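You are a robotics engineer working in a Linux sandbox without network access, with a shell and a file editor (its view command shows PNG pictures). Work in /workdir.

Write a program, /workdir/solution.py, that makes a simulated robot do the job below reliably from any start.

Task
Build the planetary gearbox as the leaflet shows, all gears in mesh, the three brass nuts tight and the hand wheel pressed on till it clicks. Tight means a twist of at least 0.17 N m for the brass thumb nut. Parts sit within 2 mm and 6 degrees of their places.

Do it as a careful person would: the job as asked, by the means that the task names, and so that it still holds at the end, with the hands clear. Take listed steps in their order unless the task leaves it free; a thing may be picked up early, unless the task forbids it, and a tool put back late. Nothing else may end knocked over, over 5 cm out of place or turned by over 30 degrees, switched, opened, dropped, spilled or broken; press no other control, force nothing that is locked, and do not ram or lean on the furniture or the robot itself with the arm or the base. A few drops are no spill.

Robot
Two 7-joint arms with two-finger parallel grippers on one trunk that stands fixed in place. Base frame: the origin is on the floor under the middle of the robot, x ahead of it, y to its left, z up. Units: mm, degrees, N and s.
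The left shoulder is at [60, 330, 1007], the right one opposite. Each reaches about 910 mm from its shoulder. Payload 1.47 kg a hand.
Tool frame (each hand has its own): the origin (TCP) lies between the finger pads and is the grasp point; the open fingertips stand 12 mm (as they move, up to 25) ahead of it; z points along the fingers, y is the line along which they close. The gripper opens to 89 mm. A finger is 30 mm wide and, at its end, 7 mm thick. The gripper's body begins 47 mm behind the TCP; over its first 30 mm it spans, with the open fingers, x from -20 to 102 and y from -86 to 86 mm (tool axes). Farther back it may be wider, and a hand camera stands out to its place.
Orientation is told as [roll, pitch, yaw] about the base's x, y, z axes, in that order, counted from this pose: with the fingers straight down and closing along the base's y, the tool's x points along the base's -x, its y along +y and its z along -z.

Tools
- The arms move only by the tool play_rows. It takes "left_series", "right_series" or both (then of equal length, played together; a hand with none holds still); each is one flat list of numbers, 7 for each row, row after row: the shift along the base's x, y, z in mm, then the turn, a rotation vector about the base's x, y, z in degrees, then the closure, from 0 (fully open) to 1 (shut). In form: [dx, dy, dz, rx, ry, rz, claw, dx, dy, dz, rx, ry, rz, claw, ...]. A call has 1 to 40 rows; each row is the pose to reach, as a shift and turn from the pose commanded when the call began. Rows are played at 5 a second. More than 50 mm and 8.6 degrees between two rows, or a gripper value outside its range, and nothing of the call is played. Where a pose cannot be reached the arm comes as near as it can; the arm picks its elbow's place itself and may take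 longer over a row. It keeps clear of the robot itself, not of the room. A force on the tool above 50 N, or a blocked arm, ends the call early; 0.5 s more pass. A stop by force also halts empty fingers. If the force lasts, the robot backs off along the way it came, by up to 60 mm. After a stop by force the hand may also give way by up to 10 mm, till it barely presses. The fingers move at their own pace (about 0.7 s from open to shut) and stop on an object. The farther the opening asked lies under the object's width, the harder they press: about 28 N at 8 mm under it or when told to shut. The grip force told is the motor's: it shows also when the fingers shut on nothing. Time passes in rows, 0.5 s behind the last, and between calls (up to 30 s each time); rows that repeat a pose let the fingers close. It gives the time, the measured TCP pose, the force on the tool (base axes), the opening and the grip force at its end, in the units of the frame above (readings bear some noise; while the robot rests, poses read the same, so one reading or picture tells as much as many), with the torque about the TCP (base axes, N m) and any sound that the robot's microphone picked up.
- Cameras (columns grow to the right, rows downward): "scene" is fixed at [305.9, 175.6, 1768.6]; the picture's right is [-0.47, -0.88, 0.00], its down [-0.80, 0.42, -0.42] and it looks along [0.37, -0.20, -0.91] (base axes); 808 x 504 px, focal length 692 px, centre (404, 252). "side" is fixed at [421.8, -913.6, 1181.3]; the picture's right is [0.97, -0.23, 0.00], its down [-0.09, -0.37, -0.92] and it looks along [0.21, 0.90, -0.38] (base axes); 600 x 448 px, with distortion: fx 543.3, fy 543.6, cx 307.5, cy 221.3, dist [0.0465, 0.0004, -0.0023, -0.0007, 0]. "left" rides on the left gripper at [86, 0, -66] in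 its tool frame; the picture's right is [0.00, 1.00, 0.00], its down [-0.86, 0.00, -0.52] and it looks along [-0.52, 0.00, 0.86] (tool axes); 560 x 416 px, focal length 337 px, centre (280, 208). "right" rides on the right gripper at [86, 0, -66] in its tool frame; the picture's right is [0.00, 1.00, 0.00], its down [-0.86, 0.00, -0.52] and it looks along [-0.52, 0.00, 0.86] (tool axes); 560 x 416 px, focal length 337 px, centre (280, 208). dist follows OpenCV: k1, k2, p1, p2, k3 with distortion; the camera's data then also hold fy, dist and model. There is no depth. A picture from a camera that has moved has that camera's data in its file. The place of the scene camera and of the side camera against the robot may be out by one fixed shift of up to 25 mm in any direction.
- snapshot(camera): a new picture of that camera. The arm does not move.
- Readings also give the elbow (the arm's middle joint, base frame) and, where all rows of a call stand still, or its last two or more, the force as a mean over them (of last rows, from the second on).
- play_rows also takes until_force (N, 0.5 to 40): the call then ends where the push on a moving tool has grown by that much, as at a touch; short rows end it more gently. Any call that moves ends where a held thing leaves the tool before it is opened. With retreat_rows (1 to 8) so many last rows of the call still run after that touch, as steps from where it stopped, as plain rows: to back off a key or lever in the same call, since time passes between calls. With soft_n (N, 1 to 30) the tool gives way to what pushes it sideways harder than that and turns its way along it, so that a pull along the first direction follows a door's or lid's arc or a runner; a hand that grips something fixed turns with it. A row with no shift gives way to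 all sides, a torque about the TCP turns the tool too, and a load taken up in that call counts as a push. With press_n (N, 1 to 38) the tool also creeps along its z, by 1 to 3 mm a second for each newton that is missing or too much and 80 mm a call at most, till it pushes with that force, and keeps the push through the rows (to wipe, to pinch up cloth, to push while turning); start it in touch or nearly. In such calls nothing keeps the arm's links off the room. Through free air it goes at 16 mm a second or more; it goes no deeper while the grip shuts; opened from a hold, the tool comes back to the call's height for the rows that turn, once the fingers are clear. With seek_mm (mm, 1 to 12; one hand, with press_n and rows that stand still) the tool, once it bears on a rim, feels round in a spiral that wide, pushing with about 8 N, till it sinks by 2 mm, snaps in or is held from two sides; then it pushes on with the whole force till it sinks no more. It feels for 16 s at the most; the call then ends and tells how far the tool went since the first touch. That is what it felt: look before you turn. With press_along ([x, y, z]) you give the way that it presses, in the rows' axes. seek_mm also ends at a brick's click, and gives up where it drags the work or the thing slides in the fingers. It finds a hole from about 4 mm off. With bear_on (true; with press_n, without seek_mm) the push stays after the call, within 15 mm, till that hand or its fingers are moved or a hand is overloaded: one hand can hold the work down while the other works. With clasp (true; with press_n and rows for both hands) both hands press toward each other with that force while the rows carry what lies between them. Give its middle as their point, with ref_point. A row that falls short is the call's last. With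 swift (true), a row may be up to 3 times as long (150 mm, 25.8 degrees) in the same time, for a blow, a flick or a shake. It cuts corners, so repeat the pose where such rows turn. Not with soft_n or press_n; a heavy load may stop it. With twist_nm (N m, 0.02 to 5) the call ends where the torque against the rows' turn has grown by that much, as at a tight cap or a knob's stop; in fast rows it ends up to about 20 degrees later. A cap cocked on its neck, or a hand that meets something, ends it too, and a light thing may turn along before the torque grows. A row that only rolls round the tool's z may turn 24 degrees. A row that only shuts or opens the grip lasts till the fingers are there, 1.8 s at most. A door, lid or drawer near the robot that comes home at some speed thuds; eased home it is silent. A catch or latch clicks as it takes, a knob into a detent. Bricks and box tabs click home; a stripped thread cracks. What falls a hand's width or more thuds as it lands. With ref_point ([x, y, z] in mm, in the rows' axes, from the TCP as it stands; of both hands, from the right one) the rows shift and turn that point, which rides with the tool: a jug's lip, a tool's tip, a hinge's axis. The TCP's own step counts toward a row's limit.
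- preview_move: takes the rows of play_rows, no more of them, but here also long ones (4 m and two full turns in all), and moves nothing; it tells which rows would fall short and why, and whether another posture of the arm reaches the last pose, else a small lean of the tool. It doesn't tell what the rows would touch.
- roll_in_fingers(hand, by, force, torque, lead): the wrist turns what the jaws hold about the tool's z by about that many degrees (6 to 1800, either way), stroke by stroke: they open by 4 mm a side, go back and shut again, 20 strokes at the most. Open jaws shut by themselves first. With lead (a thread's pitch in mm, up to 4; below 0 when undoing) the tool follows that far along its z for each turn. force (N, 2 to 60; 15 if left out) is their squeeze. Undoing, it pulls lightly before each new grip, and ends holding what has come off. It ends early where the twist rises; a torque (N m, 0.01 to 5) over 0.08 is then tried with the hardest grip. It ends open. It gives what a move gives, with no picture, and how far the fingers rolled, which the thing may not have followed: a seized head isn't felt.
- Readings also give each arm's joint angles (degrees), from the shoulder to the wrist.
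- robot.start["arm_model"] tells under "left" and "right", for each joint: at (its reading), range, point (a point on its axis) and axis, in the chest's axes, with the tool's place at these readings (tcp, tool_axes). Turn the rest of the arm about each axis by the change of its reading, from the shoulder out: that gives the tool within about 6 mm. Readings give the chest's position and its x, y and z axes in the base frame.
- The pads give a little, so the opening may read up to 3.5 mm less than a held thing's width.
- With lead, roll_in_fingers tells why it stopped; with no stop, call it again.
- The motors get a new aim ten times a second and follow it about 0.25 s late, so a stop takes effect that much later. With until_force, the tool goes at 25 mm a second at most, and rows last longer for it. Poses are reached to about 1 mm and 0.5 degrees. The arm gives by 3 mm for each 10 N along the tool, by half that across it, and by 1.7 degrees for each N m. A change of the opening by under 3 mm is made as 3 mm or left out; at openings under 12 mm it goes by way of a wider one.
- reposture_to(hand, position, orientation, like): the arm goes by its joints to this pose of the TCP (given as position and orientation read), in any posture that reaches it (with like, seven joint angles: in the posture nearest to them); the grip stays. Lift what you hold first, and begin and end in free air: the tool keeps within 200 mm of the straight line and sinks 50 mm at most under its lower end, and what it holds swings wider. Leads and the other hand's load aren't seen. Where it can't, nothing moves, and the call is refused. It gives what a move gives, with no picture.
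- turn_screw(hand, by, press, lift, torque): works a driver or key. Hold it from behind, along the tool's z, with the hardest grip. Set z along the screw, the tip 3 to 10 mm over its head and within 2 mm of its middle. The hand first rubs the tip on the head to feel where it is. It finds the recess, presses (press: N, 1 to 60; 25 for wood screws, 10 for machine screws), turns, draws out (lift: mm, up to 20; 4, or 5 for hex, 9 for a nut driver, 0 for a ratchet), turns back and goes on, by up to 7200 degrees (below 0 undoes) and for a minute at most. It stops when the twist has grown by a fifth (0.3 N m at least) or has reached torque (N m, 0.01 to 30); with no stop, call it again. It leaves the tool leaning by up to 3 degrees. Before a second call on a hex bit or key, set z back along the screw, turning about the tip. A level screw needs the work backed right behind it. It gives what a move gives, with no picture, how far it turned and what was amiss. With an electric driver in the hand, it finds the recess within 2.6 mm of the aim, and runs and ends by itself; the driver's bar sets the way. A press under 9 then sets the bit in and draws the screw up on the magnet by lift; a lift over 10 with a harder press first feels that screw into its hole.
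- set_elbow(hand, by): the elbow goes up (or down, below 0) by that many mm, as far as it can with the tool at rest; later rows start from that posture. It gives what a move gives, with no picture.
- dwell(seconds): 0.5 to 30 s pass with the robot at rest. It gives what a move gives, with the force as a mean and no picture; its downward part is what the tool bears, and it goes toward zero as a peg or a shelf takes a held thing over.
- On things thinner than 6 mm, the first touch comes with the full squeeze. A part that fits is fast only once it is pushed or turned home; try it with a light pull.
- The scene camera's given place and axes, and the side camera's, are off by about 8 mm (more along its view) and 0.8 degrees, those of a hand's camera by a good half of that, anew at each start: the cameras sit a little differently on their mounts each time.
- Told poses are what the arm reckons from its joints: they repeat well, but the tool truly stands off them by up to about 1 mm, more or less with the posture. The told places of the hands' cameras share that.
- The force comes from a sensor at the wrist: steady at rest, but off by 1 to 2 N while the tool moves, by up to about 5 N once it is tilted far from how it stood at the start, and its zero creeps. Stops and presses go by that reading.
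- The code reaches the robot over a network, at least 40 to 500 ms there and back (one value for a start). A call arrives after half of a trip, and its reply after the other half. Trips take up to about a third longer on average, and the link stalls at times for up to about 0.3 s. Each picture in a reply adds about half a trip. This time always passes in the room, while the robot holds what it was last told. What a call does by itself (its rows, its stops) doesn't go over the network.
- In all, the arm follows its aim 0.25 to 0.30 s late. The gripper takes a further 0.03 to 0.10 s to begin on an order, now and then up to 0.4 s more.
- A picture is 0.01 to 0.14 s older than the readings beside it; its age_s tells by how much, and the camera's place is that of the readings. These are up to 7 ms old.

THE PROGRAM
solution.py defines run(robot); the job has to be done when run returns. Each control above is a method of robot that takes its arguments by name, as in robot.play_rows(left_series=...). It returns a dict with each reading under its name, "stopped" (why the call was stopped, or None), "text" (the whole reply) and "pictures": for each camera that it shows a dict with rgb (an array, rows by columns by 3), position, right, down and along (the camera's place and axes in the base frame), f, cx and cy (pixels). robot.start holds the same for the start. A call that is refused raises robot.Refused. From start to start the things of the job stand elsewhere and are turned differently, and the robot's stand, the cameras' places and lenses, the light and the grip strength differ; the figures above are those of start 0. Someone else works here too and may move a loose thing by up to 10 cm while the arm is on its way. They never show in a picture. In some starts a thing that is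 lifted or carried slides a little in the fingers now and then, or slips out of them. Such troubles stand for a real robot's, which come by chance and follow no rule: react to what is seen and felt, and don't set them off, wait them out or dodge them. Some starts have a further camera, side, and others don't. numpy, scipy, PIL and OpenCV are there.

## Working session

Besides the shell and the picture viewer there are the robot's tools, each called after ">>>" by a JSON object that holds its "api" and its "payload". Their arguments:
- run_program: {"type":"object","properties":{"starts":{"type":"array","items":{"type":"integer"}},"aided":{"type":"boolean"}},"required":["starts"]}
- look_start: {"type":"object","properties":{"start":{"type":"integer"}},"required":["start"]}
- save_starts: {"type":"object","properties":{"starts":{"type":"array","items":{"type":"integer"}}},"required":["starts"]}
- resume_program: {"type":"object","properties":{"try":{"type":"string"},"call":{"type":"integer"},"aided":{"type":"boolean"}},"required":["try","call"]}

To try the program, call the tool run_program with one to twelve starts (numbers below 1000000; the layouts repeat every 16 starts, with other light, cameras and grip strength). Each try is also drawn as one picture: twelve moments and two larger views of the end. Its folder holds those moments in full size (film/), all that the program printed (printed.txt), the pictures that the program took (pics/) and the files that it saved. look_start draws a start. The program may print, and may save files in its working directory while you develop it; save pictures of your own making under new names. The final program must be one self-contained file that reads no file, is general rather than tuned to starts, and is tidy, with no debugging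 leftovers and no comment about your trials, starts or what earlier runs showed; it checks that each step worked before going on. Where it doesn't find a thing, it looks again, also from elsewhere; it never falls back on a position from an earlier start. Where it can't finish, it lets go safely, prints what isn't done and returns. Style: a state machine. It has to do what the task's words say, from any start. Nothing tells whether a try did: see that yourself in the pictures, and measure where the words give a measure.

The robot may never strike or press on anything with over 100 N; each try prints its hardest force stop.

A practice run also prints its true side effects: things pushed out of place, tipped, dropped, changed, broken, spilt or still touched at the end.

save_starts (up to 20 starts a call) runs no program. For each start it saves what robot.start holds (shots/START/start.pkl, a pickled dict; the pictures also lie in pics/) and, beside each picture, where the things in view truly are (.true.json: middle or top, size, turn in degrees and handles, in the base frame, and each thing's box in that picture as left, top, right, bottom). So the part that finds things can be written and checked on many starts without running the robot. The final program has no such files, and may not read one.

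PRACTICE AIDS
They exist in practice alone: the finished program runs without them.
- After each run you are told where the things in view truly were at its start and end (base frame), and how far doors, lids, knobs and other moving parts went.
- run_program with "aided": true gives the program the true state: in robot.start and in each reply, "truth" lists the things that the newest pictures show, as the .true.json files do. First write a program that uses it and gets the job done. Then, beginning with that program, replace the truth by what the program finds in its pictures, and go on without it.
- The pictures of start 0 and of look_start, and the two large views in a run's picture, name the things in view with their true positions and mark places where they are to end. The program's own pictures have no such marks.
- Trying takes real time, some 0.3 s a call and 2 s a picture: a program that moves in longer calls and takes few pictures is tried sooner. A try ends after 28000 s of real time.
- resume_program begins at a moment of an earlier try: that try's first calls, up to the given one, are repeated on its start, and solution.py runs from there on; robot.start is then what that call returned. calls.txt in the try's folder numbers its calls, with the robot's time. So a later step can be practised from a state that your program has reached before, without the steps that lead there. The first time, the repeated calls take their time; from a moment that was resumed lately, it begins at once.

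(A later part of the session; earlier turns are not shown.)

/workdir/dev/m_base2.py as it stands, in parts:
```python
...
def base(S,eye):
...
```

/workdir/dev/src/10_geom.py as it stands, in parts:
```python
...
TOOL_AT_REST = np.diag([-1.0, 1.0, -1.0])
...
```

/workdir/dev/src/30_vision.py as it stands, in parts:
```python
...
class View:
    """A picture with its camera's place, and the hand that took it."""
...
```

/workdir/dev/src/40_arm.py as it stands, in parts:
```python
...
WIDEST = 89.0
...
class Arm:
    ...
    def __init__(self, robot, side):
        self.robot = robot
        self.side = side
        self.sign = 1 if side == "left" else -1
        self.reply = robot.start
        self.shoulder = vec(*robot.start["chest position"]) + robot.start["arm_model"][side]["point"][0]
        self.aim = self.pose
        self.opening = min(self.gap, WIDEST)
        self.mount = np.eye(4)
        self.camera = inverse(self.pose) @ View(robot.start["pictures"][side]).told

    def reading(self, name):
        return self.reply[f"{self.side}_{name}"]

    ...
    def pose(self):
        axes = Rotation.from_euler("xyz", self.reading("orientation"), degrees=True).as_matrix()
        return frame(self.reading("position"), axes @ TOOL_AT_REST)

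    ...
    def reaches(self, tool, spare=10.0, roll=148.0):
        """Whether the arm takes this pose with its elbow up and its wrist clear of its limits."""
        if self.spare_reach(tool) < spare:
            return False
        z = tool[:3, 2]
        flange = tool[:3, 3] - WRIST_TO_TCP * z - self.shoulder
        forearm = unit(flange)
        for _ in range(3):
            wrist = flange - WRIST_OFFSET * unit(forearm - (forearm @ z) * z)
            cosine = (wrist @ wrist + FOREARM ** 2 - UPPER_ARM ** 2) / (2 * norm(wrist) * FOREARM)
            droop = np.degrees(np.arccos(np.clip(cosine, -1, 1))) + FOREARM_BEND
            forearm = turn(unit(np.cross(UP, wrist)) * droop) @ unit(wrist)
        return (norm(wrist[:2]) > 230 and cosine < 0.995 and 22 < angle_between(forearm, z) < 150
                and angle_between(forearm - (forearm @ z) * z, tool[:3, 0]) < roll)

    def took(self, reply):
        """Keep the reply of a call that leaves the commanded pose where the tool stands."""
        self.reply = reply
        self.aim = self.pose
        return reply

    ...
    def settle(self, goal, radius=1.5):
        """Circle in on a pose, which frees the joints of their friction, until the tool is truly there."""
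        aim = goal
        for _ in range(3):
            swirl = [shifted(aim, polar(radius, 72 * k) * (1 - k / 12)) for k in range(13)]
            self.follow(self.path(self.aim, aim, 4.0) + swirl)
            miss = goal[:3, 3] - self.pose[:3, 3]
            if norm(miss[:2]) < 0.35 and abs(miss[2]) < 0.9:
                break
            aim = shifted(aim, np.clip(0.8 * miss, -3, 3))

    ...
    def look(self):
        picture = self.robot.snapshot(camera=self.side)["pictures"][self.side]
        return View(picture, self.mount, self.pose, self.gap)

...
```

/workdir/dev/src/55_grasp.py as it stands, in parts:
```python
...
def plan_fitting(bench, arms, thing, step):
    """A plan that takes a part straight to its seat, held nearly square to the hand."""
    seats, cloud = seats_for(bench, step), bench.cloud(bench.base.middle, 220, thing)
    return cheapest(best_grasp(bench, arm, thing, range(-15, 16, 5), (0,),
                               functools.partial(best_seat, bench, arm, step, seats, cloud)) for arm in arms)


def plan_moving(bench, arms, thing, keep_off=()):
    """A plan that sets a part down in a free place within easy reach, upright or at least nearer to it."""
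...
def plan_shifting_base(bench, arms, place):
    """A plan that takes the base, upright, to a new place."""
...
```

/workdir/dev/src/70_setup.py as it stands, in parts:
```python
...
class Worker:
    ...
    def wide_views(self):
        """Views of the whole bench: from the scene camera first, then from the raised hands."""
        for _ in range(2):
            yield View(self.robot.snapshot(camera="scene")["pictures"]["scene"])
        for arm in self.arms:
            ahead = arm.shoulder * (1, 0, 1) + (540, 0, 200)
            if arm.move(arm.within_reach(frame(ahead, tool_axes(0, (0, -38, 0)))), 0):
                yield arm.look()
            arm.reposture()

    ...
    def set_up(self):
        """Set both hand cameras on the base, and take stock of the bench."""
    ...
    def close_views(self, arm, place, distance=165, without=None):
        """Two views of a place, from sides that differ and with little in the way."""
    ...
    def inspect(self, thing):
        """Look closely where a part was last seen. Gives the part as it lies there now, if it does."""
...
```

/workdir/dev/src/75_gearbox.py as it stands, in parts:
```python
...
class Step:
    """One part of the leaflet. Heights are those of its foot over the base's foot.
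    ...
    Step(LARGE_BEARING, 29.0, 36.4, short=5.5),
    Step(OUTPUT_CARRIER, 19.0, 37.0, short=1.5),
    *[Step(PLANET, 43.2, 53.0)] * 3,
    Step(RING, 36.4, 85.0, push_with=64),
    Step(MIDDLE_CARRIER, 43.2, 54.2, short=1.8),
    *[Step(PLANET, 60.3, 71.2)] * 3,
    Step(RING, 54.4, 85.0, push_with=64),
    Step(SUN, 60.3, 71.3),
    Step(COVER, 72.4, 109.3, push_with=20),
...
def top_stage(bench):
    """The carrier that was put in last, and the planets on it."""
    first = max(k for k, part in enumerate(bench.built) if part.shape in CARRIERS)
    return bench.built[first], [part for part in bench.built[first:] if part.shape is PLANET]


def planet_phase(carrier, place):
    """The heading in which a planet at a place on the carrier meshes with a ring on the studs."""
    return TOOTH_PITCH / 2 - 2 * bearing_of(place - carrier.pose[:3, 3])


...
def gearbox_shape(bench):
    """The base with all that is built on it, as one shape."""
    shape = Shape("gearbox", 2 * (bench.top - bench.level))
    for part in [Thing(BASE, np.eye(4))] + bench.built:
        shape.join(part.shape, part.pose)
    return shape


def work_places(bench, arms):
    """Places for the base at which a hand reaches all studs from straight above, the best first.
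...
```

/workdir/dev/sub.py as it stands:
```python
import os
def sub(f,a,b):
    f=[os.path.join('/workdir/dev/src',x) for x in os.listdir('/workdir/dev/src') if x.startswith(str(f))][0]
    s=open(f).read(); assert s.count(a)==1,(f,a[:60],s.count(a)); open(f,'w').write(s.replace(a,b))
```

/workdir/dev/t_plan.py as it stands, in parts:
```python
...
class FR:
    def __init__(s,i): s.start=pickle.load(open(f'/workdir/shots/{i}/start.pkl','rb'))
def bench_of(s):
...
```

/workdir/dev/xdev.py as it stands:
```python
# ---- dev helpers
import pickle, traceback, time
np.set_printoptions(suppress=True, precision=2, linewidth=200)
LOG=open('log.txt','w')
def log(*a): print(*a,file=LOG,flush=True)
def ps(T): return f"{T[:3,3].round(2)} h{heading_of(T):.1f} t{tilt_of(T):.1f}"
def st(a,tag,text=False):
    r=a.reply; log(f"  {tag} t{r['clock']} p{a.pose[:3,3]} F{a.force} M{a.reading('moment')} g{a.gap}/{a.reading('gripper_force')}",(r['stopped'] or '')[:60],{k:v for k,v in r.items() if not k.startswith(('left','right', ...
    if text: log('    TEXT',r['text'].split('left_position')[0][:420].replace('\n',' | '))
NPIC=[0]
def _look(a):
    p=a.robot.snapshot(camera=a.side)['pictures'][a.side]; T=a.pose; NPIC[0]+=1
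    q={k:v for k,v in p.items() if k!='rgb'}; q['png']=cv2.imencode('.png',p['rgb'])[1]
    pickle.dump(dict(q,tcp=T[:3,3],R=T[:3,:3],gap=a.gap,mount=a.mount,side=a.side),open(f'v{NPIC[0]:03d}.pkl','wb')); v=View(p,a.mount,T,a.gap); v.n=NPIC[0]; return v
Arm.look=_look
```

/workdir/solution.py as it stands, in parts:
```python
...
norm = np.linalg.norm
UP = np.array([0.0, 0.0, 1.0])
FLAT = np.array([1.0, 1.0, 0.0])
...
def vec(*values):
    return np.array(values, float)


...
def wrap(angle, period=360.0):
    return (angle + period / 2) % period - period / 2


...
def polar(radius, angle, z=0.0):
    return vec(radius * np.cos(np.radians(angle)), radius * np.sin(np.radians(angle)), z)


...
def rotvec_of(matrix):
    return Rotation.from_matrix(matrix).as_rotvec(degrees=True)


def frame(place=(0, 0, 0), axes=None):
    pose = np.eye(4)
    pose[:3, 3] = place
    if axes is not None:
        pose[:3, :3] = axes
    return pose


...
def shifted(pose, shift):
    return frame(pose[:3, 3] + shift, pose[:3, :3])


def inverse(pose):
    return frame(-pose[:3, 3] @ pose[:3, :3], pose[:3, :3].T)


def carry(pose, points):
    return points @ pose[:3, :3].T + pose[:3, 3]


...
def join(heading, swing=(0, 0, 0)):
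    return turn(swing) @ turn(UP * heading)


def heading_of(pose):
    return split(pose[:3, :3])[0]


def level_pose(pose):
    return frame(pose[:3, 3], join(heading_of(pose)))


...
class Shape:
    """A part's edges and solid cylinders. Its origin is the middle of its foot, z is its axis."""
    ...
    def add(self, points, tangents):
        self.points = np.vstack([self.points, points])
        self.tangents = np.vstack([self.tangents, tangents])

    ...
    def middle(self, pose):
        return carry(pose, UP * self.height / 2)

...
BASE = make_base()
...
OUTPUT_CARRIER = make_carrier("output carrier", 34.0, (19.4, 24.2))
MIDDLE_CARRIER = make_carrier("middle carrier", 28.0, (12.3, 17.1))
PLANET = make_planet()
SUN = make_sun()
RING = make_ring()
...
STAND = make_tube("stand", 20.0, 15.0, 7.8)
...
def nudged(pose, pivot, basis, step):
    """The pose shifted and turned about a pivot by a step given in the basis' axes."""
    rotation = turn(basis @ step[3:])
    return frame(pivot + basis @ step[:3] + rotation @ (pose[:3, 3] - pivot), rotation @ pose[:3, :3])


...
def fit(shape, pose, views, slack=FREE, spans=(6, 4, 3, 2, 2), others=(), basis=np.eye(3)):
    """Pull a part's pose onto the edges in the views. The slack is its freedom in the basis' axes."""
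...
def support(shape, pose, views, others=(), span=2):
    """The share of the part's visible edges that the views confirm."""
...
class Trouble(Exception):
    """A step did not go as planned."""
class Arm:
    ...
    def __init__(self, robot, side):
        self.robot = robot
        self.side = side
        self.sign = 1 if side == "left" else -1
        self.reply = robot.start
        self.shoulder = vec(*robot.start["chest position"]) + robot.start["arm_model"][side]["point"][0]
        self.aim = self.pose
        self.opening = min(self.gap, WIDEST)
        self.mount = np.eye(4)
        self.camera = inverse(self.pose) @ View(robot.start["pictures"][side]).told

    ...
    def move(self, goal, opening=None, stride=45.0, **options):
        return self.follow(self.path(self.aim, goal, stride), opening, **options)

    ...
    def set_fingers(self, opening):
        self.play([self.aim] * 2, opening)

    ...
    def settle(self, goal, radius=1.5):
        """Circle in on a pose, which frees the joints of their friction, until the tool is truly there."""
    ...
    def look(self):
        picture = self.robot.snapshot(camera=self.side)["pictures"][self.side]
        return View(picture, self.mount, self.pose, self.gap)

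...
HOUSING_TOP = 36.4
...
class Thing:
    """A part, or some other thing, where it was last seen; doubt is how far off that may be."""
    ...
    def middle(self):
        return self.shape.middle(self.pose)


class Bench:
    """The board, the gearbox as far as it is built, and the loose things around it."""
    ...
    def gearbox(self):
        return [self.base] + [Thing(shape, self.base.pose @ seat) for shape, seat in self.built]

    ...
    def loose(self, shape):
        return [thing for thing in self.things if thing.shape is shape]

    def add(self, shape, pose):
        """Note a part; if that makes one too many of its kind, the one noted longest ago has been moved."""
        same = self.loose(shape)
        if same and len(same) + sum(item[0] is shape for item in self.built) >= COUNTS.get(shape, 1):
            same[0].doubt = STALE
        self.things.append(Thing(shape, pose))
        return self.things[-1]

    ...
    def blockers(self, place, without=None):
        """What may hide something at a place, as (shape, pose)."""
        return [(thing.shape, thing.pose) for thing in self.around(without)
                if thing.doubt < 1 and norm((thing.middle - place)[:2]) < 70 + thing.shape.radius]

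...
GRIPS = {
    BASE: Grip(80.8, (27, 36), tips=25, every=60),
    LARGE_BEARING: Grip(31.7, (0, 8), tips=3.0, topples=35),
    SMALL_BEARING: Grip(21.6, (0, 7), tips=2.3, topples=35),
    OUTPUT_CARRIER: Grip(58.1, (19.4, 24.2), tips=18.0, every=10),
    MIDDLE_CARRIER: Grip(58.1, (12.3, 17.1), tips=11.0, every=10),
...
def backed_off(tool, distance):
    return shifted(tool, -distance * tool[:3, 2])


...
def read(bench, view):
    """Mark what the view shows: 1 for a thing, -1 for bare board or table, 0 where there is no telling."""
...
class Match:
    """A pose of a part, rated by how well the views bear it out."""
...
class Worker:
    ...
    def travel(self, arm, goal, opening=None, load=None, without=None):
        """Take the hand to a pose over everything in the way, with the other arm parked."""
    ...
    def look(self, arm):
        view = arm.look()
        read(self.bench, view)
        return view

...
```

```bash
cd /workdir/dev; cat > src/80_skills.py <<'E'
# ---------------------------------------------------------------- handling the parts

HOVER = 5.0
IN_HAND = vec(3, 0.3, 1.2, 0.3, 5, 5)
THREAD_PITCH = 1.0
TIGHTENING_TORQUE = 0.26


class Load:
    """A part in a hand, with its pose in the tool frame."""

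    def __init__(self, arm, shape, held):
        self.arm = arm
        self.shape = shape
        self.held = held

    @property
    def pose(self):
        return self.arm.pose @ self.held

    @property
    def box(self):
        points = carry(self.held, self.shape.skin)
        return np.array([points.min(0), points.max(0)])

    @property
    def is_there(self):
        return abs(self.arm.gap - GRIPS[self.shape].width) < 3.5

    def sight(self, view):
        """Measure the part's pose in the hand, over a wider range if it has slid."""
        axes, start = view.tool[:3, :3], view.tool @ self.held
        random, best = np.random.default_rng(0), (0, start)
        for attempt in range(40):
            shake = random.normal(size=6) * IN_HAND * (1, 0, 2, 0, 1.5, 1.5) * min(attempt / 8, 1.6)
            pose = fit(self.shape, nudged(start, self.shape.middle(start), axes, shake), [view], IN_HAND,
                       (6, 4, 3, 2, 2), basis=axes)
            share = support(self.shape, pose, [view])
            if share > best[0] + 0.02:
                best = (share, pose)
            if best[0] > 0.72 - 0.008 * attempt:
                self.held = inverse(view.tool) @ best[1]
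                return
        raise Trouble(f"the {self.shape.name} does not show in the hand as it should")


class Fitter(Worker):
    """Takes parts, sets them down, and fits them to the gearbox."""

    def __init__(self, robot):
        super().__init__(robot)
        self.load = None

    def take(self, plan):
        """Grip a thing as planned, after a last look that it still lies there, and lift it."""
        bench, arm, thing = self.bench, plan.arm, plan.thing
        shape, grip, held = thing.shape, GRIPS[thing.shape], inverse(plan.tool) @ thing.pose
        self.travel(arm, backed_off(plan.tool, APPROACH), grip.opening)
        match = Match(shape, thing.pose, [self.look(arm)], bench.blockers(thing.middle, thing),
                      vec(3, 3, 0.001, 0.001, 0.001, 4), (6, 4, 3, 2, 2))
        if not match.likely:
            raise Trouble(f"the {shape.name} is no longer where it was")
        tool = match.pose @ inverse(held)
        if not arm.move(tool, stride=4, until_force=8):
            raise Trouble(f"the hand met something on its way to the {shape.name}")
        self.grip(arm, shape, inverse(arm.pose) @ match.pose)
        if thing is not bench.base:
            bench.things.remove(thing)
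        if shape is OUTPUT_CARRIER and not bench.loose(STAND):
            bench.add(STAND, level_pose(match.pose))
        arm.shift(UP * (28 if shape is OUTPUT_CARRIER else 14), stride=4)
        self.check_load()
        self.load.sight(arm.look())

    def grip(self, arm, shape, held):
        arm.set_fingers(GRIPS[shape].width - 10)
        self.load = Load(arm, shape, shifted(held, vec(0, -shape.middle(held)[1], 0)))
        self.check_load()

    def check_load(self):
        if not self.load.is_there:
            raise Trouble(f"the {self.load.shape.name} is not in the hand")

    def bring(self, goal):
        load = self.load
        self.travel(load.arm, goal, load=load.box, without=self.bench.base if load.shape is BASE else None)
        self.check_load()

    def let_go(self, way=APPROACH):
        """Open the fingers and draw them off the part. Gives the pose that it was left in."""
        arm, shape, pose = self.load.arm, self.load.shape, self.load.pose
        arm.set_fingers(GRIPS[shape].opening)
        self.load = None
        arm.move(backed_off(arm.aim, way), stride=8)
        return pose

    def set_down(self, rest):
        """Lower the load until it rests on the bench. Gives the pose that it was left in."""
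        arm = self.load.arm
        self.bring(shifted(rest, UP * 12))
        arm.move(shifted(rest, -UP * 3), stride=1.5, until_force=3)
        return self.let_go()

    def sight_gearbox(self, views, others=()):
        """Correct the base's pose by views of all that is built."""
        bench, shape = self.bench, gearbox_shape(self.bench)
        best = (0, bench.base.pose)
        for shift in [0 * UP] + [polar(r, angle) for r in (4, 8, 13) for angle in range(0, 360, 240 // r)]:
            pose = fit(shape, shifted(bench.base.pose, shift), views, vec(4, 4, 2, 0.001, 0.001, 3),
                       (6, 4, 3, 2, 2), others)
            best = max(best, (support(shape, pose, views, others), pose), key=lambda item: item[0])
            if best[0] > 0.55:
                break
        if best[0] < 0.4:
            raise Trouble("the gearbox does not show as it should")
        bench.base.pose = level_pose(best[1])

    def line_up(self, step, seat):
        """Bring the load just over its seat, by what the hand's camera sees of both. Gives the seated tool pose."""
        load, arm, bench = self.load, self.load.arm, self.bench
        over = UP * (step.entry - step.height + HOVER)
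        self.bring(shifted(bench.base.pose @ seat @ inverse(load.held), over + UP * 3))
        for attempt in range(4):
            view = arm.look()
            load.sight(view)
            self.sight_gearbox([view], [(load.shape, load.pose)])
            goal = bench.base.pose @ seat @ inverse(load.held)
            miss = inverse(bench.base.pose @ seat) @ load.pose
            if attempt and norm(miss[:2, 3]) < 0.4 and norm(rotvec_of(miss[:3, :3])) < 1.2:
                break
            arm.settle(shifted(goal, over))
        return goal

    def lower(self, step, goal):
        """Lower the load gently toward its seat. Gives by how much it stays above it."""
        arm = self.load.arm
        way = arm.pose[2, 3] - goal[2, 3] - step.short
        arm.shift(-UP * (way + 1), stride=0.8, until_force=4)
        self.check_load()
        return arm.pose[2, 3] - goal[2, 3]

    def insert(self, step, seat):
        """Put the load on its seat and let go. Where it lands on a rim, try again a little aside."""
        arm = self.load.arm
        goal = self.line_up(step, seat)
        depth = step.entry - step.height
        for x, y in ((1.1, 0), (-1.1, 0), (0, 1), (0, -1), (2.1, 0), (-2.1, 0), (0, 0)):
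            above = self.lower(step, goal)
            if above < max(step.short + 1.2, min(depth - 3.5, 6)):
                return self.let_go()
            arm.shift(UP * (depth + 3 - above), stride=2)
            arm.settle(shifted(goal, goal[:3, :2] @ (x, y) * FLAT + UP * (depth + 3)))
        raise Trouble(f"the {step.shape.name} does not go in")

    def sight_seated(self, arm, step, seat):
        """Look at a part just put in. Gives its pose on the base, if it is there."""
        bench, shape = self.bench, step.shape
        part = Thing(shape, bench.base.pose @ seat)
        bench.things.append(part)
        views = self.close_views(arm, carry(bench.base.pose, UP * (step.height + shape.height)), 185)
        bench.things.remove(part)
        self.sight_gearbox(views, [(shape, part.pose)])
        others = [(thing.shape, thing.pose) for thing in bench.gearbox()]
        matches = [Match(shape, bench.base.pose @ shifted(seat, UP * rise), views, others,
                         vec(1, 1, 2, 3, 3, 10), (4, 3, 2, 2)) for rise in np.arange(0, step.entry - step.height + 2, 2.5)]
        match = max(matches, key=lambda match: match.support)
        return views, match

    def sight_stage(self, views):
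        """Measure anew how the top carrier and its planets stand."""
        bench = self.bench
        carrier, planets = top_stage(bench)
        for part in ([carrier] if len(planets) < 3 else []) + planets:
            others = [(BASE, bench.base.pose)] + [(other.shape, bench.base.pose @ other.pose)
                                                   for other in bench.built if other is not part]
            pose = fit(part.shape, bench.base.pose @ part.pose, views, vec(1.5, 1.5, 0.001, 0.001, 0.001, 10),
                       (6, 4, 3, 2, 2), others)
            part.pose = level_pose(inverse(bench.base.pose) @ pose)
E
cat > xrun.py <<'E'
# ---- dev: counting, checkpoints, tracing
import base64, zlib
SHAPES={s.name:s for s in list(GRIPS)+[STAND]}
class Counted:
    def __init__(s,r): s.r=r; s.n=0; s.start=r.start; s.Refused=r.Refused
    def __getattr__(s,k):
        f=getattr(s.r,k)
        def g(**kw):
            x=f(**kw); s.n+=1; s.last=x; return x
        return g
def pk_thing(t): return (t.shape.name if t.shape.name in SHAPES else (t.shape.height,t.shape.skin),t.pose,t.doubt)
def un_thing(x):
    if isinstance(x[0],str): return Thing(SHAPES[x[0]],x[1],x[2])
    s=Shape('clutter',x[0][0]); s.skin=x[0][1]; return Thing(s,x[1],x[2])
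def checkpoint(w,tag,**more):
    b=w.bench; L=w.load
    S=dict(n=w.robot.n,tag=tag,board=b.board,leaflet=b.leaflet,table=b.table,base=b.base.pose,built=[pk_thing(t) for t in b.built],things=[pk_thing(t) for t in b.things],
      arms=[(a.mount,a.camera,a.aim,a.opening,a.shoulder) for a in w.arms],load=L and (w.arms.index(L.arm),L.shape.name,L.held),npic=NPIC[0],**more)
    pickle.dump(S,open(f'c{w.robot.n:04d}.pkl','wb')); log(f'CHECK {w.robot.n} t{w.robot.last["clock"]:.0f} {tag}')
def restore(w,S):
    b=w.bench=Bench(S['board']); b.leaflet=S['leaflet']; b.table=S['table']; b.base=Thing(BASE,S['base']); b.built=[un_thing(x) for x in S['built']]; b.things=[un_thing(x) for x in S['things']]
    for a,x in zip(w.arms,S['arms']): a.mount,a.camera,a.aim,a.opening,a.shoulder=x
    if S['load']: w.load=Load(w.arms[S['load'][0]],SHAPES[S['load'][1]],S['load'][2])
    w.robot.n=S['n']; NPIC[0]=S['npic']
def prepare(robot):
    if 'RESUME' in globals():
        robot.start['pictures']=RESUME['pictures']; robot.start.setdefault('arm_model',RESUME['arm_model']); robot.start.setdefault('chest position',RESUME['chest'])
    else: pickle.dump({k:v for k,v in robot.start.items() if k!='pictures'},open('start.pkl','wb'))
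    return Counted(robot)
def after(cls,name,f):
    old=getattr(cls,name)
    def new(s,*a,**k):
        r=old(s,*a,**k); f(s,r,*a,**k); return r
    setattr(cls,name,new)
def hs(h): return f"{h[:3,3].round(2)} p{np.degrees(np.arctan2(h[0,2],-h[2,2])):.1f} r{np.degrees(np.arcsin(h[1,2])):.1f} h{np.degrees(np.arctan2(-h[1,0],h[0,0])):.1f}"
def _played(a,r,poses,*_,**k):
    if a.reply['stopped'] or not r: st(a,'!stop' if a.reply['stopped'] else '!short'); log('     ',(a.reply['stopped'] or '')[:150] if 'changed' not in (a.reply['stopped'] or '') else '',(a.pose-poses[-1])[:3,3].round(1))
after(Arm,'play',_played)
after(Fitter,'grip',lambda w,r,a,sh,h: log(f'  grip {sh.name} {a.side} g{a.gap} F{a.force}',hs(w.load.held)))
after(Load,'sight',lambda L,r,v: log(f'  held v{v.n}',hs(L.held),f'{support(L.shape,v.tool@L.held,[v]):.2f}'))
after(Fitter,'sight_gearbox',lambda w,r,V,o=(): log('  box',[v.n for v in V],ps(w.bench.base.pose),f'{support(gearbox_shape(w.bench),w.bench.base.pose,V,o):.2f}'))
after(Arm,'settle',lambda a,r,g,*_: log('  settled',(a.pose-g)[:3,3].round(2)))
after(Fitter,'lower',lambda w,r,s,g: log(f'  lowered {r:.1f} lat(tool)',(g[:3,:3].T@(w.load.arm.pose-g)[:3,3])[:2].round(2),'F',w.load.arm.force))
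after(Worker,'inspect',lambda w,r,t: log(f'  inspect {t.shape.name} v{NPIC[0]}',r and ps(r.pose)))
E
cat > mk.sh <<'E'
#!/bin/sh
# mk.sh [-r runs/NNN_startS/cXXXX.pkl] expfiles : build a dev solution.py
cd /workdir/dev; R=""
if [ "$1" = "-r" ]; then python3 - "$2" > /tmp/resume.py <<'P'
import sys,pickle,base64,zlib,numpy as np
S=pickle.load(open('/workdir/runs/'+sys.argv[1],'rb')); s=pickle.load(open('/workdir/shots/0/start.pkl','rb'))
S['pictures']={c:dict(s['pictures'][c],rgb=np.zeros((8,8,3),np.uint8)) for c in ('left','right')}; S['arm_model']=s['arm_model']; S['chest']=s['chest position']
print("import pickle,zlib,base64\nRESUME=pickle.loads(zlib.decompress(base64.b64decode(%r)))"%base64.b64encode(zlib.compress(pickle.dumps(S))))
print('resume at',S['n'],S['tag'],file=sys.stderr)
P
R=/tmp/resume.py; shift; shift; fi
cat src/*.py xdev.py xrun.py $R "$@" > ../solution.py; python3 -c "compile(open('/workdir/solution.py').read(),'s','exec')"
E
cat > exp6.py <<'E'
UPTO=6
def run(robot):
    try: go(prepare(robot))
    except Exception: log(traceback.format_exc()); print('EXC')
def shift_away(w,t,keep=()):
    t=w.inspect(t); p=plan_moving(w.bench,w.arms,t,keep); w.take(p); T=w.set_down(p.rest); return w.bench.add(t.shape,level_pose(T))
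def go(robot):
    w=Fitter(robot)
    if 'RESUME' in globals(): restore(w,RESUME)
    else:
        w.set_up(); b=w.bench; log(' '.join(f'{t.shape.name}{t.middle.round()}' for t in b.things)); checkpoint(w,'surveyed')
    b=w.bench
    if b.base.pose[0,3]>680:
        place,crowd=work_places(b,w.arms)[0]
        for t in crowd: shift_away(w,t,[Thing(BASE,place)])
        p=plan_shifting_base(b,w.arms,place); w.take(p); b.base.pose=level_pose(w.set_down(p.rest)); b.base.pose[2,3]=b.level
        w.sight_gearbox(w.close_views(p.arm,b.base.middle,200)); checkpoint(w,'base moved')
    while len(b.built)<UPTO:
        step=STEPS[len(b.built)]; t=min(b.loose(step.shape),key=lambda t:norm(t.middle-b.base.middle)); t=w.inspect(t)
        p=plan_fitting(b,w.arms,t,step)
        if not p: shift_away(w,t); continue
        w.take(p); checkpoint(w,'taken '+step.shape.name,seat=p.seat); w.insert(step,p.seat)
        V,m=w.sight_seated(p.arm,step,p.seat); T=inverse(b.base.pose)@m.pose; log('  SEATED',ps(T),f'{m.support:.2f} wanted',ps(p.seat))
        b.built.append(Thing(step.shape,level_pose(T)))
        if step.shape in (PLANET,*CARRIERS): w.sight_stage(V); c,P=top_stage(b); log('  stage',ps(c.pose),[f"{x.pose[:2,3].round(1)} e{wrap(heading_of(x.pose)-planet_phase(c,x.pose[:3,3]),30):.1f}" for x in P])
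        checkpoint(w,'fitted '+step.shape.name)
E
./mk.sh exp6.py
```

```text
(no output)
```

>>> {"api": "run_program", "payload": {"starts": [0]}}

```text
start 0: the program ran to its end; ended at 137 s after 48 calls; force stops 0; side effects: none; picture: runs/016_start0/film.png
truly, at the start (base frame, mm): gearbox base middle [715.0, -70.0, 796.0], turned -90.0 degrees; large bearing middle [638.0, -250.0, 758.0], turned -5.0 degrees; output carrier middle [812.0, -235.0, 771.0], turned -98.0 degrees; middle carrier middle [775.0, -430.0, 754.0], turned -84.0 degrees; planet gear middle [553.0, 82.0, 759.0], turned -173.0 degrees; planet gear middle [663.0, 179.0, 759.0], turned 100.0 degrees; planet gear middle [530.0, 135.0, 745.0], turned 161.0 degrees; planet gear middle [623.0, 272.0, 745.0], turned -153.0 degrees; planet gear middle [581.0, 228.0, 759.0], turned 10.0 degrees; planet gear middle [604.0, 80.0, 759.0], turned -5.0 degrees; ring gear middle [762.0, 293.0, 756.0], turned -24.0 degrees; ring gear middle [750.0, 130.0, 763.0], turned -1.0 degrees; input sun gear middle [602.0, -23.0, 778.0], turned 128.0 degrees; gearbox cover middle [785.0, -328.0, 761.0], turned -90.0 degrees; small bearing middle [748.0, -192.0, 757.0], turned -41.0 degrees; shaft spacer middle [658.0, -204.0, 759.0], turned -68.0 degrees
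truly, at the end (base frame, mm): gearbox base middle [715.0, -70.0, 796.0], turned -90.0 degrees; large bearing middle [638.0, -250.0, 758.0], turned -5.0 degrees; output carrier middle [812.0, -235.0, 771.0], turned -98.0 degrees; middle carrier middle [775.0, -430.0, 754.0], turned -84.0 degrees; planet gear middle [553.0, 82.0, 759.0], turned -173.0 degrees; planet gear middle [663.0, 179.0, 759.0], turned 100.0 degrees; planet gear middle [530.0, 135.0, 745.0], turned 161.0 degrees; planet gear middle [623.0, 272.0, 745.0], turned -153.0 degrees; planet gear middle [581.0, 228.0, 759.0], turned 10.0 degrees; planet gear middle [604.0, 80.0, 759.0], turned -5.0 degrees; ring gear middle [762.0, 293.0, 756.0], turned -24.0 degrees; ring gear middle [750.0, 130.0, 763.0], turned -1.0 degrees; input sun gear middle [602.0, -23.0, 778.0], turned 128.0 degrees; gearbox cover middle [785.0, -328.0, 761.0], turned -90.0 degrees; small bearing middle [748.0, -192.0, 757.0], turned -41.0 degrees; shaft spacer middle [658.0, -204.0, 759.0], turned -68.0 degrees
EXC
```

```bash
cd /workdir; cat runs/016_start0/log.txt | cut -c1-600
```

```text
  !stop t49.9 p[584.8  39.3 778.7] F[0.2 0.1 0.5] M[-0.01, 0.06, -0.01] g0.0/22.9 stopped in row 18 (left hand): the force on the tool changed 
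       [ 0.7 -0.7 13.1]
  !stop t115.5 p[634.   20.9 779.9] F[-0.7 -0.2  0.7] M[0.02, -0.08, 0.0] g0.0/23.2 stopped in row 18 (right hand): the force on the tool change 
       [-0.2  0.3 12.7]
ring[752. 123. 764.] output carrier[ 812. -234.  772.] middle carrier[ 775. -430.  755.] ring[759. 288. 756.] hand wheel[ 602. -426.  751.] planet[531. 136. 747.] planet[664. 179. 761.] planet[605.  80. 761.] nut[ 831. -112.  762.] planet[623. 272. 747.] planet[555.  83. 761.] nut[ 531. -107.  748.] nut[ 542. -244.  751.] planet[582. 228. 761.] small bearing[ 748. -191.  759.] cover[ 779. -327.  763.] stand[ 789. -205.  765.] large bearing[ 639. -250.  759.] input sun[603. -23. 780.] spacer[ 658. -203.  760.]
Traceback (most recent call last):
  File "solution.py", line 2113, in run
    try: go(prepare(robot))
         ~~^^^^^^^^^^^^^^^^
  File "solution.py", line 2121, in go
    w.set_up(); b=w.bench; log(' '.join(f'{t.shape.name}{t.middle.round()}' for t in b.things)); checkpoint(w,'surveyed')
                                                                                                 ~~~~~~~~~~^^^^^^^^^^^^^^
  File "solution.py", line 2085, in checkpoint
    pickle.dump(S,open(f'c{w.robot.n:04d}.pkl','wb')); log(f'CHECK {w.robot.n} t{w.robot.last["clock"]:.0f} {tag}')
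                                                                                 ~~~~~~~~~~~~^^^^^^^^^
KeyError: 'clock'
```

```bash
cd /workdir/dev; sed -i 's/x=f(\*\*kw); s.n+=1; s.last=x; return x/x=f(**kw); s.n+=1; s.clock=x.get("clock",s.clock); return x/; s/s.r=r; s.n=0;/s.r=r; s.n=0; s.clock=0;/; s/w.robot.last\["clock"\]/w.robot.clock/' xrun.py; ./mk.sh exp6.py
```

```text
(no output)
```

>>> {"api": "run_program", "payload": {"starts": [0]}}

```text
start 0: the program ran to its end; ended at 862 s after 295 calls; force stops 0; side effects: none; picture: runs/017_start0/film.png
truly, at the start (base frame, mm): gearbox base middle [715.0, -70.0, 796.0], turned -90.0 degrees; large bearing middle [638.0, -250.0, 758.0], turned -5.0 degrees; output carrier middle [812.0, -235.0, 771.0], turned -98.0 degrees; middle carrier middle [775.0, -430.0, 754.0], turned -84.0 degrees; planet gear middle [553.0, 82.0, 759.0], turned -173.0 degrees; planet gear middle [663.0, 179.0, 759.0], turned 100.0 degrees; planet gear middle [530.0, 135.0, 745.0], turned 161.0 degrees; planet gear middle [623.0, 272.0, 745.0], turned -153.0 degrees; planet gear middle [581.0, 228.0, 759.0], turned 10.0 degrees; planet gear middle [604.0, 80.0, 759.0], turned -5.0 degrees; ring gear middle [762.0, 293.0, 756.0], turned -24.0 degrees; ring gear middle [750.0, 130.0, 763.0], turned -1.0 degrees; input sun gear middle [602.0, -23.0, 778.0], turned 128.0 degrees; gearbox cover middle [785.0, -328.0, 761.0], turned -90.0 degrees; small bearing middle [748.0, -192.0, 757.0], turned -41.0 degrees; shaft spacer middle [658.0, -204.0, 759.0], turned -68.0 degrees
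truly, at the end (base frame, mm): gearbox base middle [617.0, -24.0, 796.0], turned -90.0 degrees; large bearing middle [617.0, -23.0, 787.0], turned -8.0 degrees; output carrier middle [617.0, -23.0, 790.0], turned 1.0 degrees; middle carrier middle [775.0, -430.0, 754.0], turned -84.0 degrees; planet gear middle [607.0, -42.0, 802.0], turned 165.0 degrees; planet gear middle [663.0, 179.0, 759.0], turned 100.0 degrees; planet gear middle [606.0, -5.0, 802.0], turned 105.0 degrees; planet gear middle [623.0, 272.0, 745.0], turned -153.0 degrees; planet gear middle [581.0, 228.0, 759.0], turned 10.0 degrees; planet gear middle [639.0, -23.0, 802.0], turned -18.0 degrees; ring gear middle [762.0, 293.0, 756.0], turned -24.0 degrees; ring gear middle [613.0, -18.0, 799.0], turned 30.0 degrees; input sun gear middle [599.0, -169.0, 778.0], turned 122.0 degrees; gearbox cover middle [785.0, -328.0, 761.0], turned -90.0 degrees; small bearing middle [748.0, -192.0, 757.0], turned -41.0 degrees; shaft spacer middle [658.0, -204.0, 759.0], turned -68.0 degrees
```

```bash
cd /workdir; tail -n +6 runs/017_start0/log.txt | cut -c1-250
```

```text
CHECK 48 t139 surveyed
  inspect input sun v20 [602.8  -22.28 755.1 ] h67.4 t0.0
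  grip input sun right g7.6 F[-0.4  0.  -0.1] [-0.23 -0.09 48.7 ] p-0.0 r0.2 h45.0
  held v22 [-0.55 -0.16 48.82] p1.2 r0.2 h43.4 0.60
  !stop t200.6 p[ 601.1 -168.5  803.6] F[-0.5 -0.1  0.6] M[0.05, -0.11, 0.0] g7.6/28.6 stopped in row 10 (right hand): the force on the tool change 
       [0.4 0.5 2.3]
  grip base right g80.8 F[-0.4  0.  -0.1] [-4.77 -0.   45.11] p-0.0 r0.0 h-0.3
  held v24 [-4.96  0.13 46.02] p-0.4 r0.1 h0.0 0.70
  !stop t222.6 p[623.2 -23.2 800.2] F[-0.3  0.5 -8.4] M[0.01, -0.15, 0.0] g80.8/27.4 stopped in row 10 (right hand): the force on the tool change 
       [ 0.3 -0.1  3.3]
  box [25, 26] [618.18 -23.01 754.85] h-0.6 t0.0 0.74
CHECK 76 t234 base moved
  inspect large bearing v28 [ 639.13 -249.56  755.1 ] h0.5 t0.0
  grip large bearing right g31.6 F[-0.7 -0.1  0.6] [ 0.14  0.01 27.4 ] p0.1 r-0.1 h-0.1
  held v30 [-0.02 -0.26 28.52] p0.6 r-0.1 h-0.2 0.69
CHECK 86 t260 taken large bearing
  held v31 [-0.04 -0.14 28.06] p0.7 r-0.1 h-0.2 0.76
  box [31] [618.41 -23.17 754.75] h-0.6 t0.0 0.74
  settled [-0.42 -0.66  0.09]
  held v32 [-0.2  -0.14 28.32] p1.2 r-0.1 h-0.2 0.74
  box [32] [618.47 -23.2  754.75] h-0.6 t0.0 0.73
  settled [-0.08 -0.13 -0.16]
  held v33 [-0.59 -0.13 28.35] p1.5 r-0.1 h-0.2 0.74
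  box [33] [618.36 -23.27 754.86] h-0.6 t0.0 0.74
  settled [-0.42  0.23 -0.42]
  held v34 [-0.71 -0.   28.19] p1.4 r-0.0 h-0.3 0.75
  box [34] [618.3  -23.31 754.8 ] h-0.6 t0.0 0.74
  settled [ 0.07 -0.36  0.2 ]
  lowered 4.7 lat(tool) [-0.02  0.06] F [-0.7  0.2 -0.3]
  box [35, 36] [618.14 -22.97 754.73] h-0.6 t0.0 0.69
  SEATED [ 0.06 -0.05 29.32] h-0.0 t0.6 0.91 wanted [ 0.  0. 29.] h0.0 t0.0
CHECK 109 t325 fitted large bearing
  inspect output carrier v38 [ 812.19 -233.48  754.42] h21.9 t3.9
  inspect output carrier v40 [ 812.58 -233.49  754.63] h21.7 t4.0
  grip output carrier right g58.0 F[-1.4 -0.2  0.7] [-6.87 -0.   37.54] p20.1 r0.0 h51.7
  held v42 [-6.2  -0.23 37.86] p19.5 r-0.1 h51.5 0.73
  !stop t378.3 p[ 656.1 -281.1  792.1] F[-1.5  0.2 -0.5] M[0.03, -0.27, -0.03] g58.0/24.3 stopped in row 10 (right hand): the force on the tool change 
       [-0.6  0.5  1.9]
  inspect output carrier v44 [ 660.57 -275.92  753.58] h-140.0 t0.3
  grip output carrier right g58.0 F[-1.  -0.1  0.8] [-0.28 -0.01 39.12] p0.3 r0.0 h-120.0
  held v46 [-0.44 -0.08 39.38] p0.8 r0.1 h-120.0 0.71
CHECK 137 t408 taken output carrier
  held v47 [-0.18 -0.04 39.05] p0.7 r0.2 h-119.9 0.69
  box [47] [618.32 -23.41 754.75] h-0.6 t0.0 0.66
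  settled [-0.4   0.63  0.3 ]
  held v48 [-0.45  0.05 39.42] p0.9 r0.2 h-119.9 0.69
  box [48] [618.36 -23.26 754.9 ] h-0.6 t0.0 0.68
  settled [0.28 0.49 0.48]
  held v49 [-0.23 -0.2  39.19] p0.7 r0.1 h-119.9 0.67
  box [49] [618.52 -23.2  754.85] h-0.6 t0.0 0.69
  settled [0.13 0.51 0.06]
  held v50 [-0.19 -0.09 39.22] p0.8 r0.1 h-119.9 0.67
  box [50] [618.31 -23.42 754.75] h-0.6 t0.0 0.69
  settled [-0.28  0.34 -0.17]
  lowered 1.0 lat(tool) [-0.37 -0.43] F [-1.   0.5  0.2]
  box [51, 52] [618.12 -23.1  754.83] h-0.6 t0.0 0.79
  SEATED [-0.45  0.24 18.14] h-119.8 t0.2 0.76 wanted [ 0.  0. 19.] h-120.0 t0.0
  stage [-0.59  0.38 18.14] h-119.8 t0.0 []
CHECK 161 t481 fitted output carrier
  inspect planet v54 [605.1   79.97 755.1 ] h25.2 t0.0
  grip planet right g24.0 F[-1.1  0.3  0.4] [ 0.26  0.01 26.5 ] p-0.4 r-0.1 h-14.6
  held v56 [-0.66  0.29 27.46] p-0.7 r-0.1 h-15.6 0.76
CHECK 174 t527 taken planet
  held v57 [-1.3   0.01 27.57] p-0.6 r-0.1 h-15.4 0.73
  box [57] [618.25 -23.02 754.61] h-0.6 t0.0 0.76
  settled [ 0.19 -0.12 -0.07]
  held v58 [-1.11 -0.03 27.64] p-0.4 r-0.2 h-15.5 0.75
  box [58] [618.63 -22.91 754.76] h-0.6 t0.0 0.76
  lowered -0.8 lat(tool) [ 0.38 -0.18] F [-0.6  0.2  0.6]
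  box [59, 60] [618.08 -23.35 754.5 ] h-0.6 t0.0 0.63
  SEATED [22.21  1.09 44.58] h14.4 t0.4 0.77 wanted [21.06  0.46 43.2 ] h14.6 t0.0
  stage [ 0.1   0.93 18.14] h-119.7 t0.0 ['[22.5  1.1] e0.6']
CHECK 185 t552 fitted planet
  inspect planet v62 [553.83  82.26 753.46] h7.0 t0.4
  inspect planet v64 [553.78  82.21 753.59] h37.1 t0.2
  grip planet right g24.0 F[-0.7  0.3  0.6] [-0.33 -0.   30.21] p-0.3 r0.0 h-14.7
  held v66 [ 0.11 -0.15 29.94] p-0.3 r-0.1 h-15.0 0.76
  !stop t613.0 p[ 697.2 -145.8  784.1] F[-0.8  0.6  0.7] M[-0.06, -0.16, 0.01] g24.0/25.4 stopped in row 10 (right hand): the force on the tool change 
       [ 0.5 -0.6  1.5]
  inspect planet v68 [ 697.74 -145.6   755.1 ] h1.3 t0.0
  grip planet right g24.0 F[-0.7 -0.3  0.4] [ 0.34 -0.01 27.1 ] p0.2 r0.1 h-14.6
  held v70 [-0.22 -0.05 28.45] p-0.5 r0.1 h-15.0 0.69
CHECK 215 t638 taken planet
  held v71 [-0.92  0.06 28.56] p-0.1 r0.1 h-15.4 0.73
  box [71] [618.59 -23.42 754.36] h-0.6 t0.0 0.65
  settled [-0.09 -0.2  -0.21]
  held v72 [-0.52 -0.02 28.05] p0.1 r0.1 h-15.5 0.73
  box [72] [618.75 -23.16 754.57] h-0.6 t0.0 0.63
  !stop t651.7 p[608.5 -41.  833.3] F[-1.1  0.   0.3] M[-0.01, -0.16, 0.01] g24.0/24.1 stopped in row 14 (right hand): the force on the tool change 
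       [-0.1 -0.4  8.3]
  lowered 7.5 lat(tool) [-0.01  0.38] F [-1.1  0.   0.3]
  settled [-0.3   0.33 -0.32]
  !stop t667.8 p[609.2 -40.1 834.8] F[-0.8 -0.2  0. ] M[0.04, -0.12, 0.01] g24.0/23.8 stopped in row 8 (right hand): the force on the tool changed 
       [-0.4  0.6 10.1]
  lowered 9.0 lat(tool) [ 1.04 -0.06] F [-0.8 -0.2  0. ]
  settled [-0.19 -0.29  0.28]
  lowered -0.4 lat(tool) [-0.95 -0.04] F [-1.3 -0.3  1.1]
  box [73, 74] [618.24 -23.27 754.42] h-0.6 t0.0 0.67
  SEATED [-10.55 -17.7   43.65] h14.7 t0.4 0.79 wanted [-10.63 -17.88  43.2 ] h14.4 t0.0
  stage [ 0.2   1.04 18.14] h-119.0 t0.0 ['[22.2  1.3] e0.3', '[-10.5 -17.6] e-0.4']
CHECK 234 t691 fitted planet
  inspect planet v76 [530.88 134.7  741.1 ] h10.7 t0.0
  grip planet left g24.0 F[-0.3  0.1  0.1] [ 0.34  0.04 26.89] p0.1 r-0.4 h15.1
  held v78 [-0.61  0.03 29.14] p-0.2 r-0.4 h15.1 0.71
CHECK 246 t724 taken planet
  held v79 [-2.45 -0.16 30.65] p0.0 r-0.3 h14.6 0.66
  box [79] [618.1  -23.93 752.68] h0.0 t0.0 0.61
  settled [ 0.12  0.15 -0.33]
  held v80 [-1.6  -0.45 29.86] p-0.5 r-0.3 h15.0 0.66
  box [80] [618.1  -23.98 752.64] h-0.0 t0.0 0.60
  settled [ 0.25 -0.18 -0.39]
  held v81 [-1.22 -0.46 29.23] p-0.6 r-0.3 h15.1 0.67
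  box [81] [618.26 -23.88 752.77] h-0.1 t0.0 0.61
  settled [-0.19 -0.06 -0.58]
  held v82 [-0.9  -0.48 29.32] p-0.7 r-0.3 h15.0 0.68
  box [82] [618.2  -23.7  752.51] h-0.1 t0.0 0.60
  settled [-0.29  0.01 -0.51]
  lowered 0.5 lat(tool) [0.17 0.08] F [-0.9  0.6  2.1]
  box [83, 84] [618.06 -23.62 753.17] h0.0 t0.0 0.66
  SEATED [-10.89  19.31  44.23] h-47.3 t0.4 0.78 wanted [-10.97  19.59  43.2 ] h-47.1 t0.0
  stage [ 0.2   1.04 18.14] h-119.0 t0.0 ['[21.9  0.8] e-2.1', '[-10.5 -17.8] e0.5', '[-10.9  19.2] e0.4']
CHECK 262 t764 fitted planet
  inspect ring v86 [750.52 123.32 755.1 ] h-151.3 t0.0
  grip ring left g81.6 F[-0.1  0.2  0.7] [-4.72  0.11 20.56] p5.1 r-0.7 h-119.9
  held v88 [-5.56 -0.28 21.79] p5.0 r-0.7 h-119.7 0.60
CHECK 272 t784 taken ring
  held v89 [-4.54  0.09 21.48] p5.1 r-0.7 h-119.8 0.58
  box [89] [618.01 -23.74 753.17] h0.1 t0.0 0.67
  settled [-0.14 -0.38 -0.77]
  held v90 [-5.29 -0.09 21.19] p5.1 r-0.8 h-119.8 0.58
  box [90] [618.08 -23.6  752.91] h-0.0 t0.0 0.67
  settled [ 0.73 -0.23  0.21]
  held v91 [-5.32  0.3  21.35] p5.0 r-0.8 h-119.8 0.57
  box [91] [618.18 -23.87 752.79] h0.0 t0.0 0.64
  settled [0.19 0.38 0.07]
  held v92 [-5.51  0.22 21.28] p5.1 r-0.8 h-119.8 0.57
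  box [92] [617.94 -23.71 752.81] h0.0 t0.0 0.64
  settled [-0.23 -0.21 -0.5 ]
  !stop t850.0 p[621.3 -23.9 812. ] F[ 0.7 -0.1  1. ] M[-0.08, -0.06, 0.06] g81.6/27.8 stopped in row 28 (left hand): the force on the tool changed 
       [-0.2 -0.1  1.6]
  lowered 1.1 lat(tool) [-0.13  0.09] F [ 0.7 -0.1  1. ]
  box [93, 94] [618.15 -23.74 752.92] h0.0 t0.0 0.64
  SEATED [-0.67 -0.15 37.  ] h-120.0 t0.5 0.73 wanted [ 0.   0.  36.4] h-120.0 t0.0
CHECK 295 t861 fitted ring
```

```bash
cd /workdir/dev; python3 - <<'E'
from sub import sub
sub(40,'''        self.aim = self.pose
        self.opening = min(self.gap, WIDEST)
''','''        self.trim = 0 * UP
        self.aim = self.pose
        self.opening = min(self.gap, WIDEST)
''')
sub(40,'''frame(self.reading("position"), axes @ TOOL_AT_REST)''','''frame(self.reading("position") + self.trim, axes @ TOOL_AT_REST)''')
sub(40,'''        return View(picture, self.mount, self.pose, self.gap)''','''        return View(dict(picture, position=picture["position"] + self.trim), self.mount, self.pose, self.gap)''')
sub(40,'''    def took(self, reply):''','''    def correct(self, shift):
        """From now on, take the told poses to be out by a further shift."""
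        self.trim = self.trim + shift
        self.aim = shifted(self.aim, shift)

    def took(self, reply):''')
sub(55,'range(-15, 16, 5), (0,),','range(-15, 16, 5), (0, -1.5),')
sub(75,'''    Step(OUTPUT_CARRIER, 19.0, 37.0, short=1.5),
    *[Step(PLANET, 43.2, 53.0)] * 3,
    Step(RING, 36.4, 85.0, push_with=64),
    Step(MIDDLE_CARRIER, 43.2, 54.2, short=1.8),
    *[Step(PLANET, 60.3, 71.2)] * 3,
    Step(RING, 54.4, 85.0, push_with=64),
    Step(SUN, 60.3, 71.3),''','''    Step(OUTPUT_CARRIER, 18.7, 37.0, short=1.8),
    *[Step(PLANET, 42.9, 52.7)] * 3,
    Step(RING, 36.4, 85.0, push_with=64),
    Step(MIDDLE_CARRIER, 42.9, 53.9, short=2.0),
    *[Step(PLANET, 60.0, 70.9)] * 3,
    Step(RING, 54.4, 85.0, push_with=64),
    Step(SUN, 60.0, 71.0),''')
sub(80,'''IN_HAND = vec(3, 0.3, 1.2, 0.3, 5, 5)''','''IN_HAND = vec(3, 0.3, 0.4, 0.3, 5, 5)
SLIDING = vec(3, 0.3, 3, 0.3, 8, 8)''')
sub(80,'''        self.held = held

''','''        self.held = self.gripped = held

''')
sub(80,'''        """Measure the part's pose in the hand, over a wider range if it has slid."""
        axes, start = view.tool[:3, :3], view.tool @ self.held
        random, best = np.random.default_rng(0), (0, start)
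        for attempt in range(40):
            shake = random.normal(size=6) * IN_HAND * (1, 0, 2, 0, 1.5, 1.5) * min(attempt / 8, 1.6)
            pose = fit(self.shape, nudged(start, self.shape.middle(start), axes, shake), [view], IN_HAND,
                       (6, 4, 3, 2, 2), basis=axes)
            share = support(self.shape, pose, [view])
            if share > best[0] + 0.02:
                best = (share, pose)
            if best[0] > 0.72 - 0.008 * attempt:
                self.held = inverse(view.tool) @ best[1]
                return
        raise Trouble(f"the {self.shape.name} does not show in the hand as it should")
''','''        """Measure the part's pose in the hand. One view tells its depth poorly, so that is kept unless it has slid."""
        shape, axes, start = self.shape, view.tool[:3, :3], view.tool @ self.gripped

        def rated(pose, slack):
            pose = fit(shape, pose, [view], slack, (6, 4, 3, 2, 2), basis=axes)
            return support(shape, pose, [view]), pose

        share, pose = rated(start, IN_HAND)
        random, best = np.random.default_rng(0), (share + 0.07, None)
        for attempt in range(40):
            shake = random.normal(size=6) * SLIDING * (1, 0, 1, 0, 1, 1) * min(attempt / 8, 1.6)
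            best = max(best, rated(nudged(start, shape.middle(start), axes, shake), SLIDING), key=lambda item: item[0])
            if best[0] > 0.7 - 0.008 * attempt:
                break
        if best[1] is not None:
            share, pose = best
            self.gripped = inverse(view.tool) @ pose
        if share < 0.33:
            raise Trouble(f"the {shape.name} does not show in the hand as it should")
        self.held = inverse(view.tool) @ pose
''')
sub(80,'''        for attempt in range(4):
            view = arm.look()''','''        for attempt in range(3):
            view = arm.look()''')
sub(80,'''norm(miss[:2, 3]) < 0.4 and norm(rotvec_of(miss[:3, :3])) < 1.2:''','''norm(miss[:2, 3]) < 0.3 + 0.3 * attempt and norm(rotvec_of(miss[:3, :3])) < 1.5:''')
sub(80,'''    def line_up(self''','''    def trim_arm(self, arm):
        """Make the heights that an arm tells at the gearbox agree with those of the bench."""
        bench = self.bench
        self.sight_gearbox(self.close_views(arm, carry(bench.base.pose, UP * HOUSING_TOP), 180))
        shift = UP * (bench.level - bench.base.pose[2, 3])
        arm.correct(shift)
        bench.base.pose = shifted(bench.base.pose, shift)

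    def line_up(self''')
sub(40,'''        for _ in range(3):
            swirl''','''        for _ in range(2):
            swirl''')
sub(40,'''< 0.35 and abs(miss[2]) < 0.9''','''< 0.4 and abs(miss[2]) < 1.2''')
s=open('xdev.py').read()
s=s.replace("T=a.pose; NPIC[0]+=1","T=a.pose; NPIC[0]+=1; p=dict(p,position=p['position']+a.trim)"); open('xdev.py','w').write(s)
s=open('xrun.py').read()
s=s.replace("a.opening,a.shoulder) for","a.opening,a.shoulder,a.trim) for").replace("a.mount,a.camera,a.aim,a.opening,a.shoulder=x","a.mount,a.camera,a.aim,a.opening,a.shoulder,a.trim=(*x,0*UP)[:6]"); open('xrun.py','w').write(s)
s=open('exp6.py').read()
s=s.replace("UPTO=6","UPTO=14").replace("    while len(b.built)<UPTO:","    if not w.arms[0].trim.any():\n        for a in w.arms: w.trim_arm(a); log('trim',a.trim)\n        for t,st_ in zip(b.built,STEPS): t.pose[2,3]=st_.height\n    while len(b.built)<UPTO:")
s=s.replace("b.built.append(Thing(step.shape,level_pose(T)))","b.built.append(Thing(step.shape,level_pose(T))); b.built[-1].pose[2,3]=step.height")
open('exp6.py','w').write(s)
E
./mk.sh -r 017_start0/c0295.pkl exp6.py; tail -2 ../runs/017_start0/calls.txt
```

```text
294 861.2 s play_rows
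295 861.8 s snapshotresume at 295 fitted ring
```

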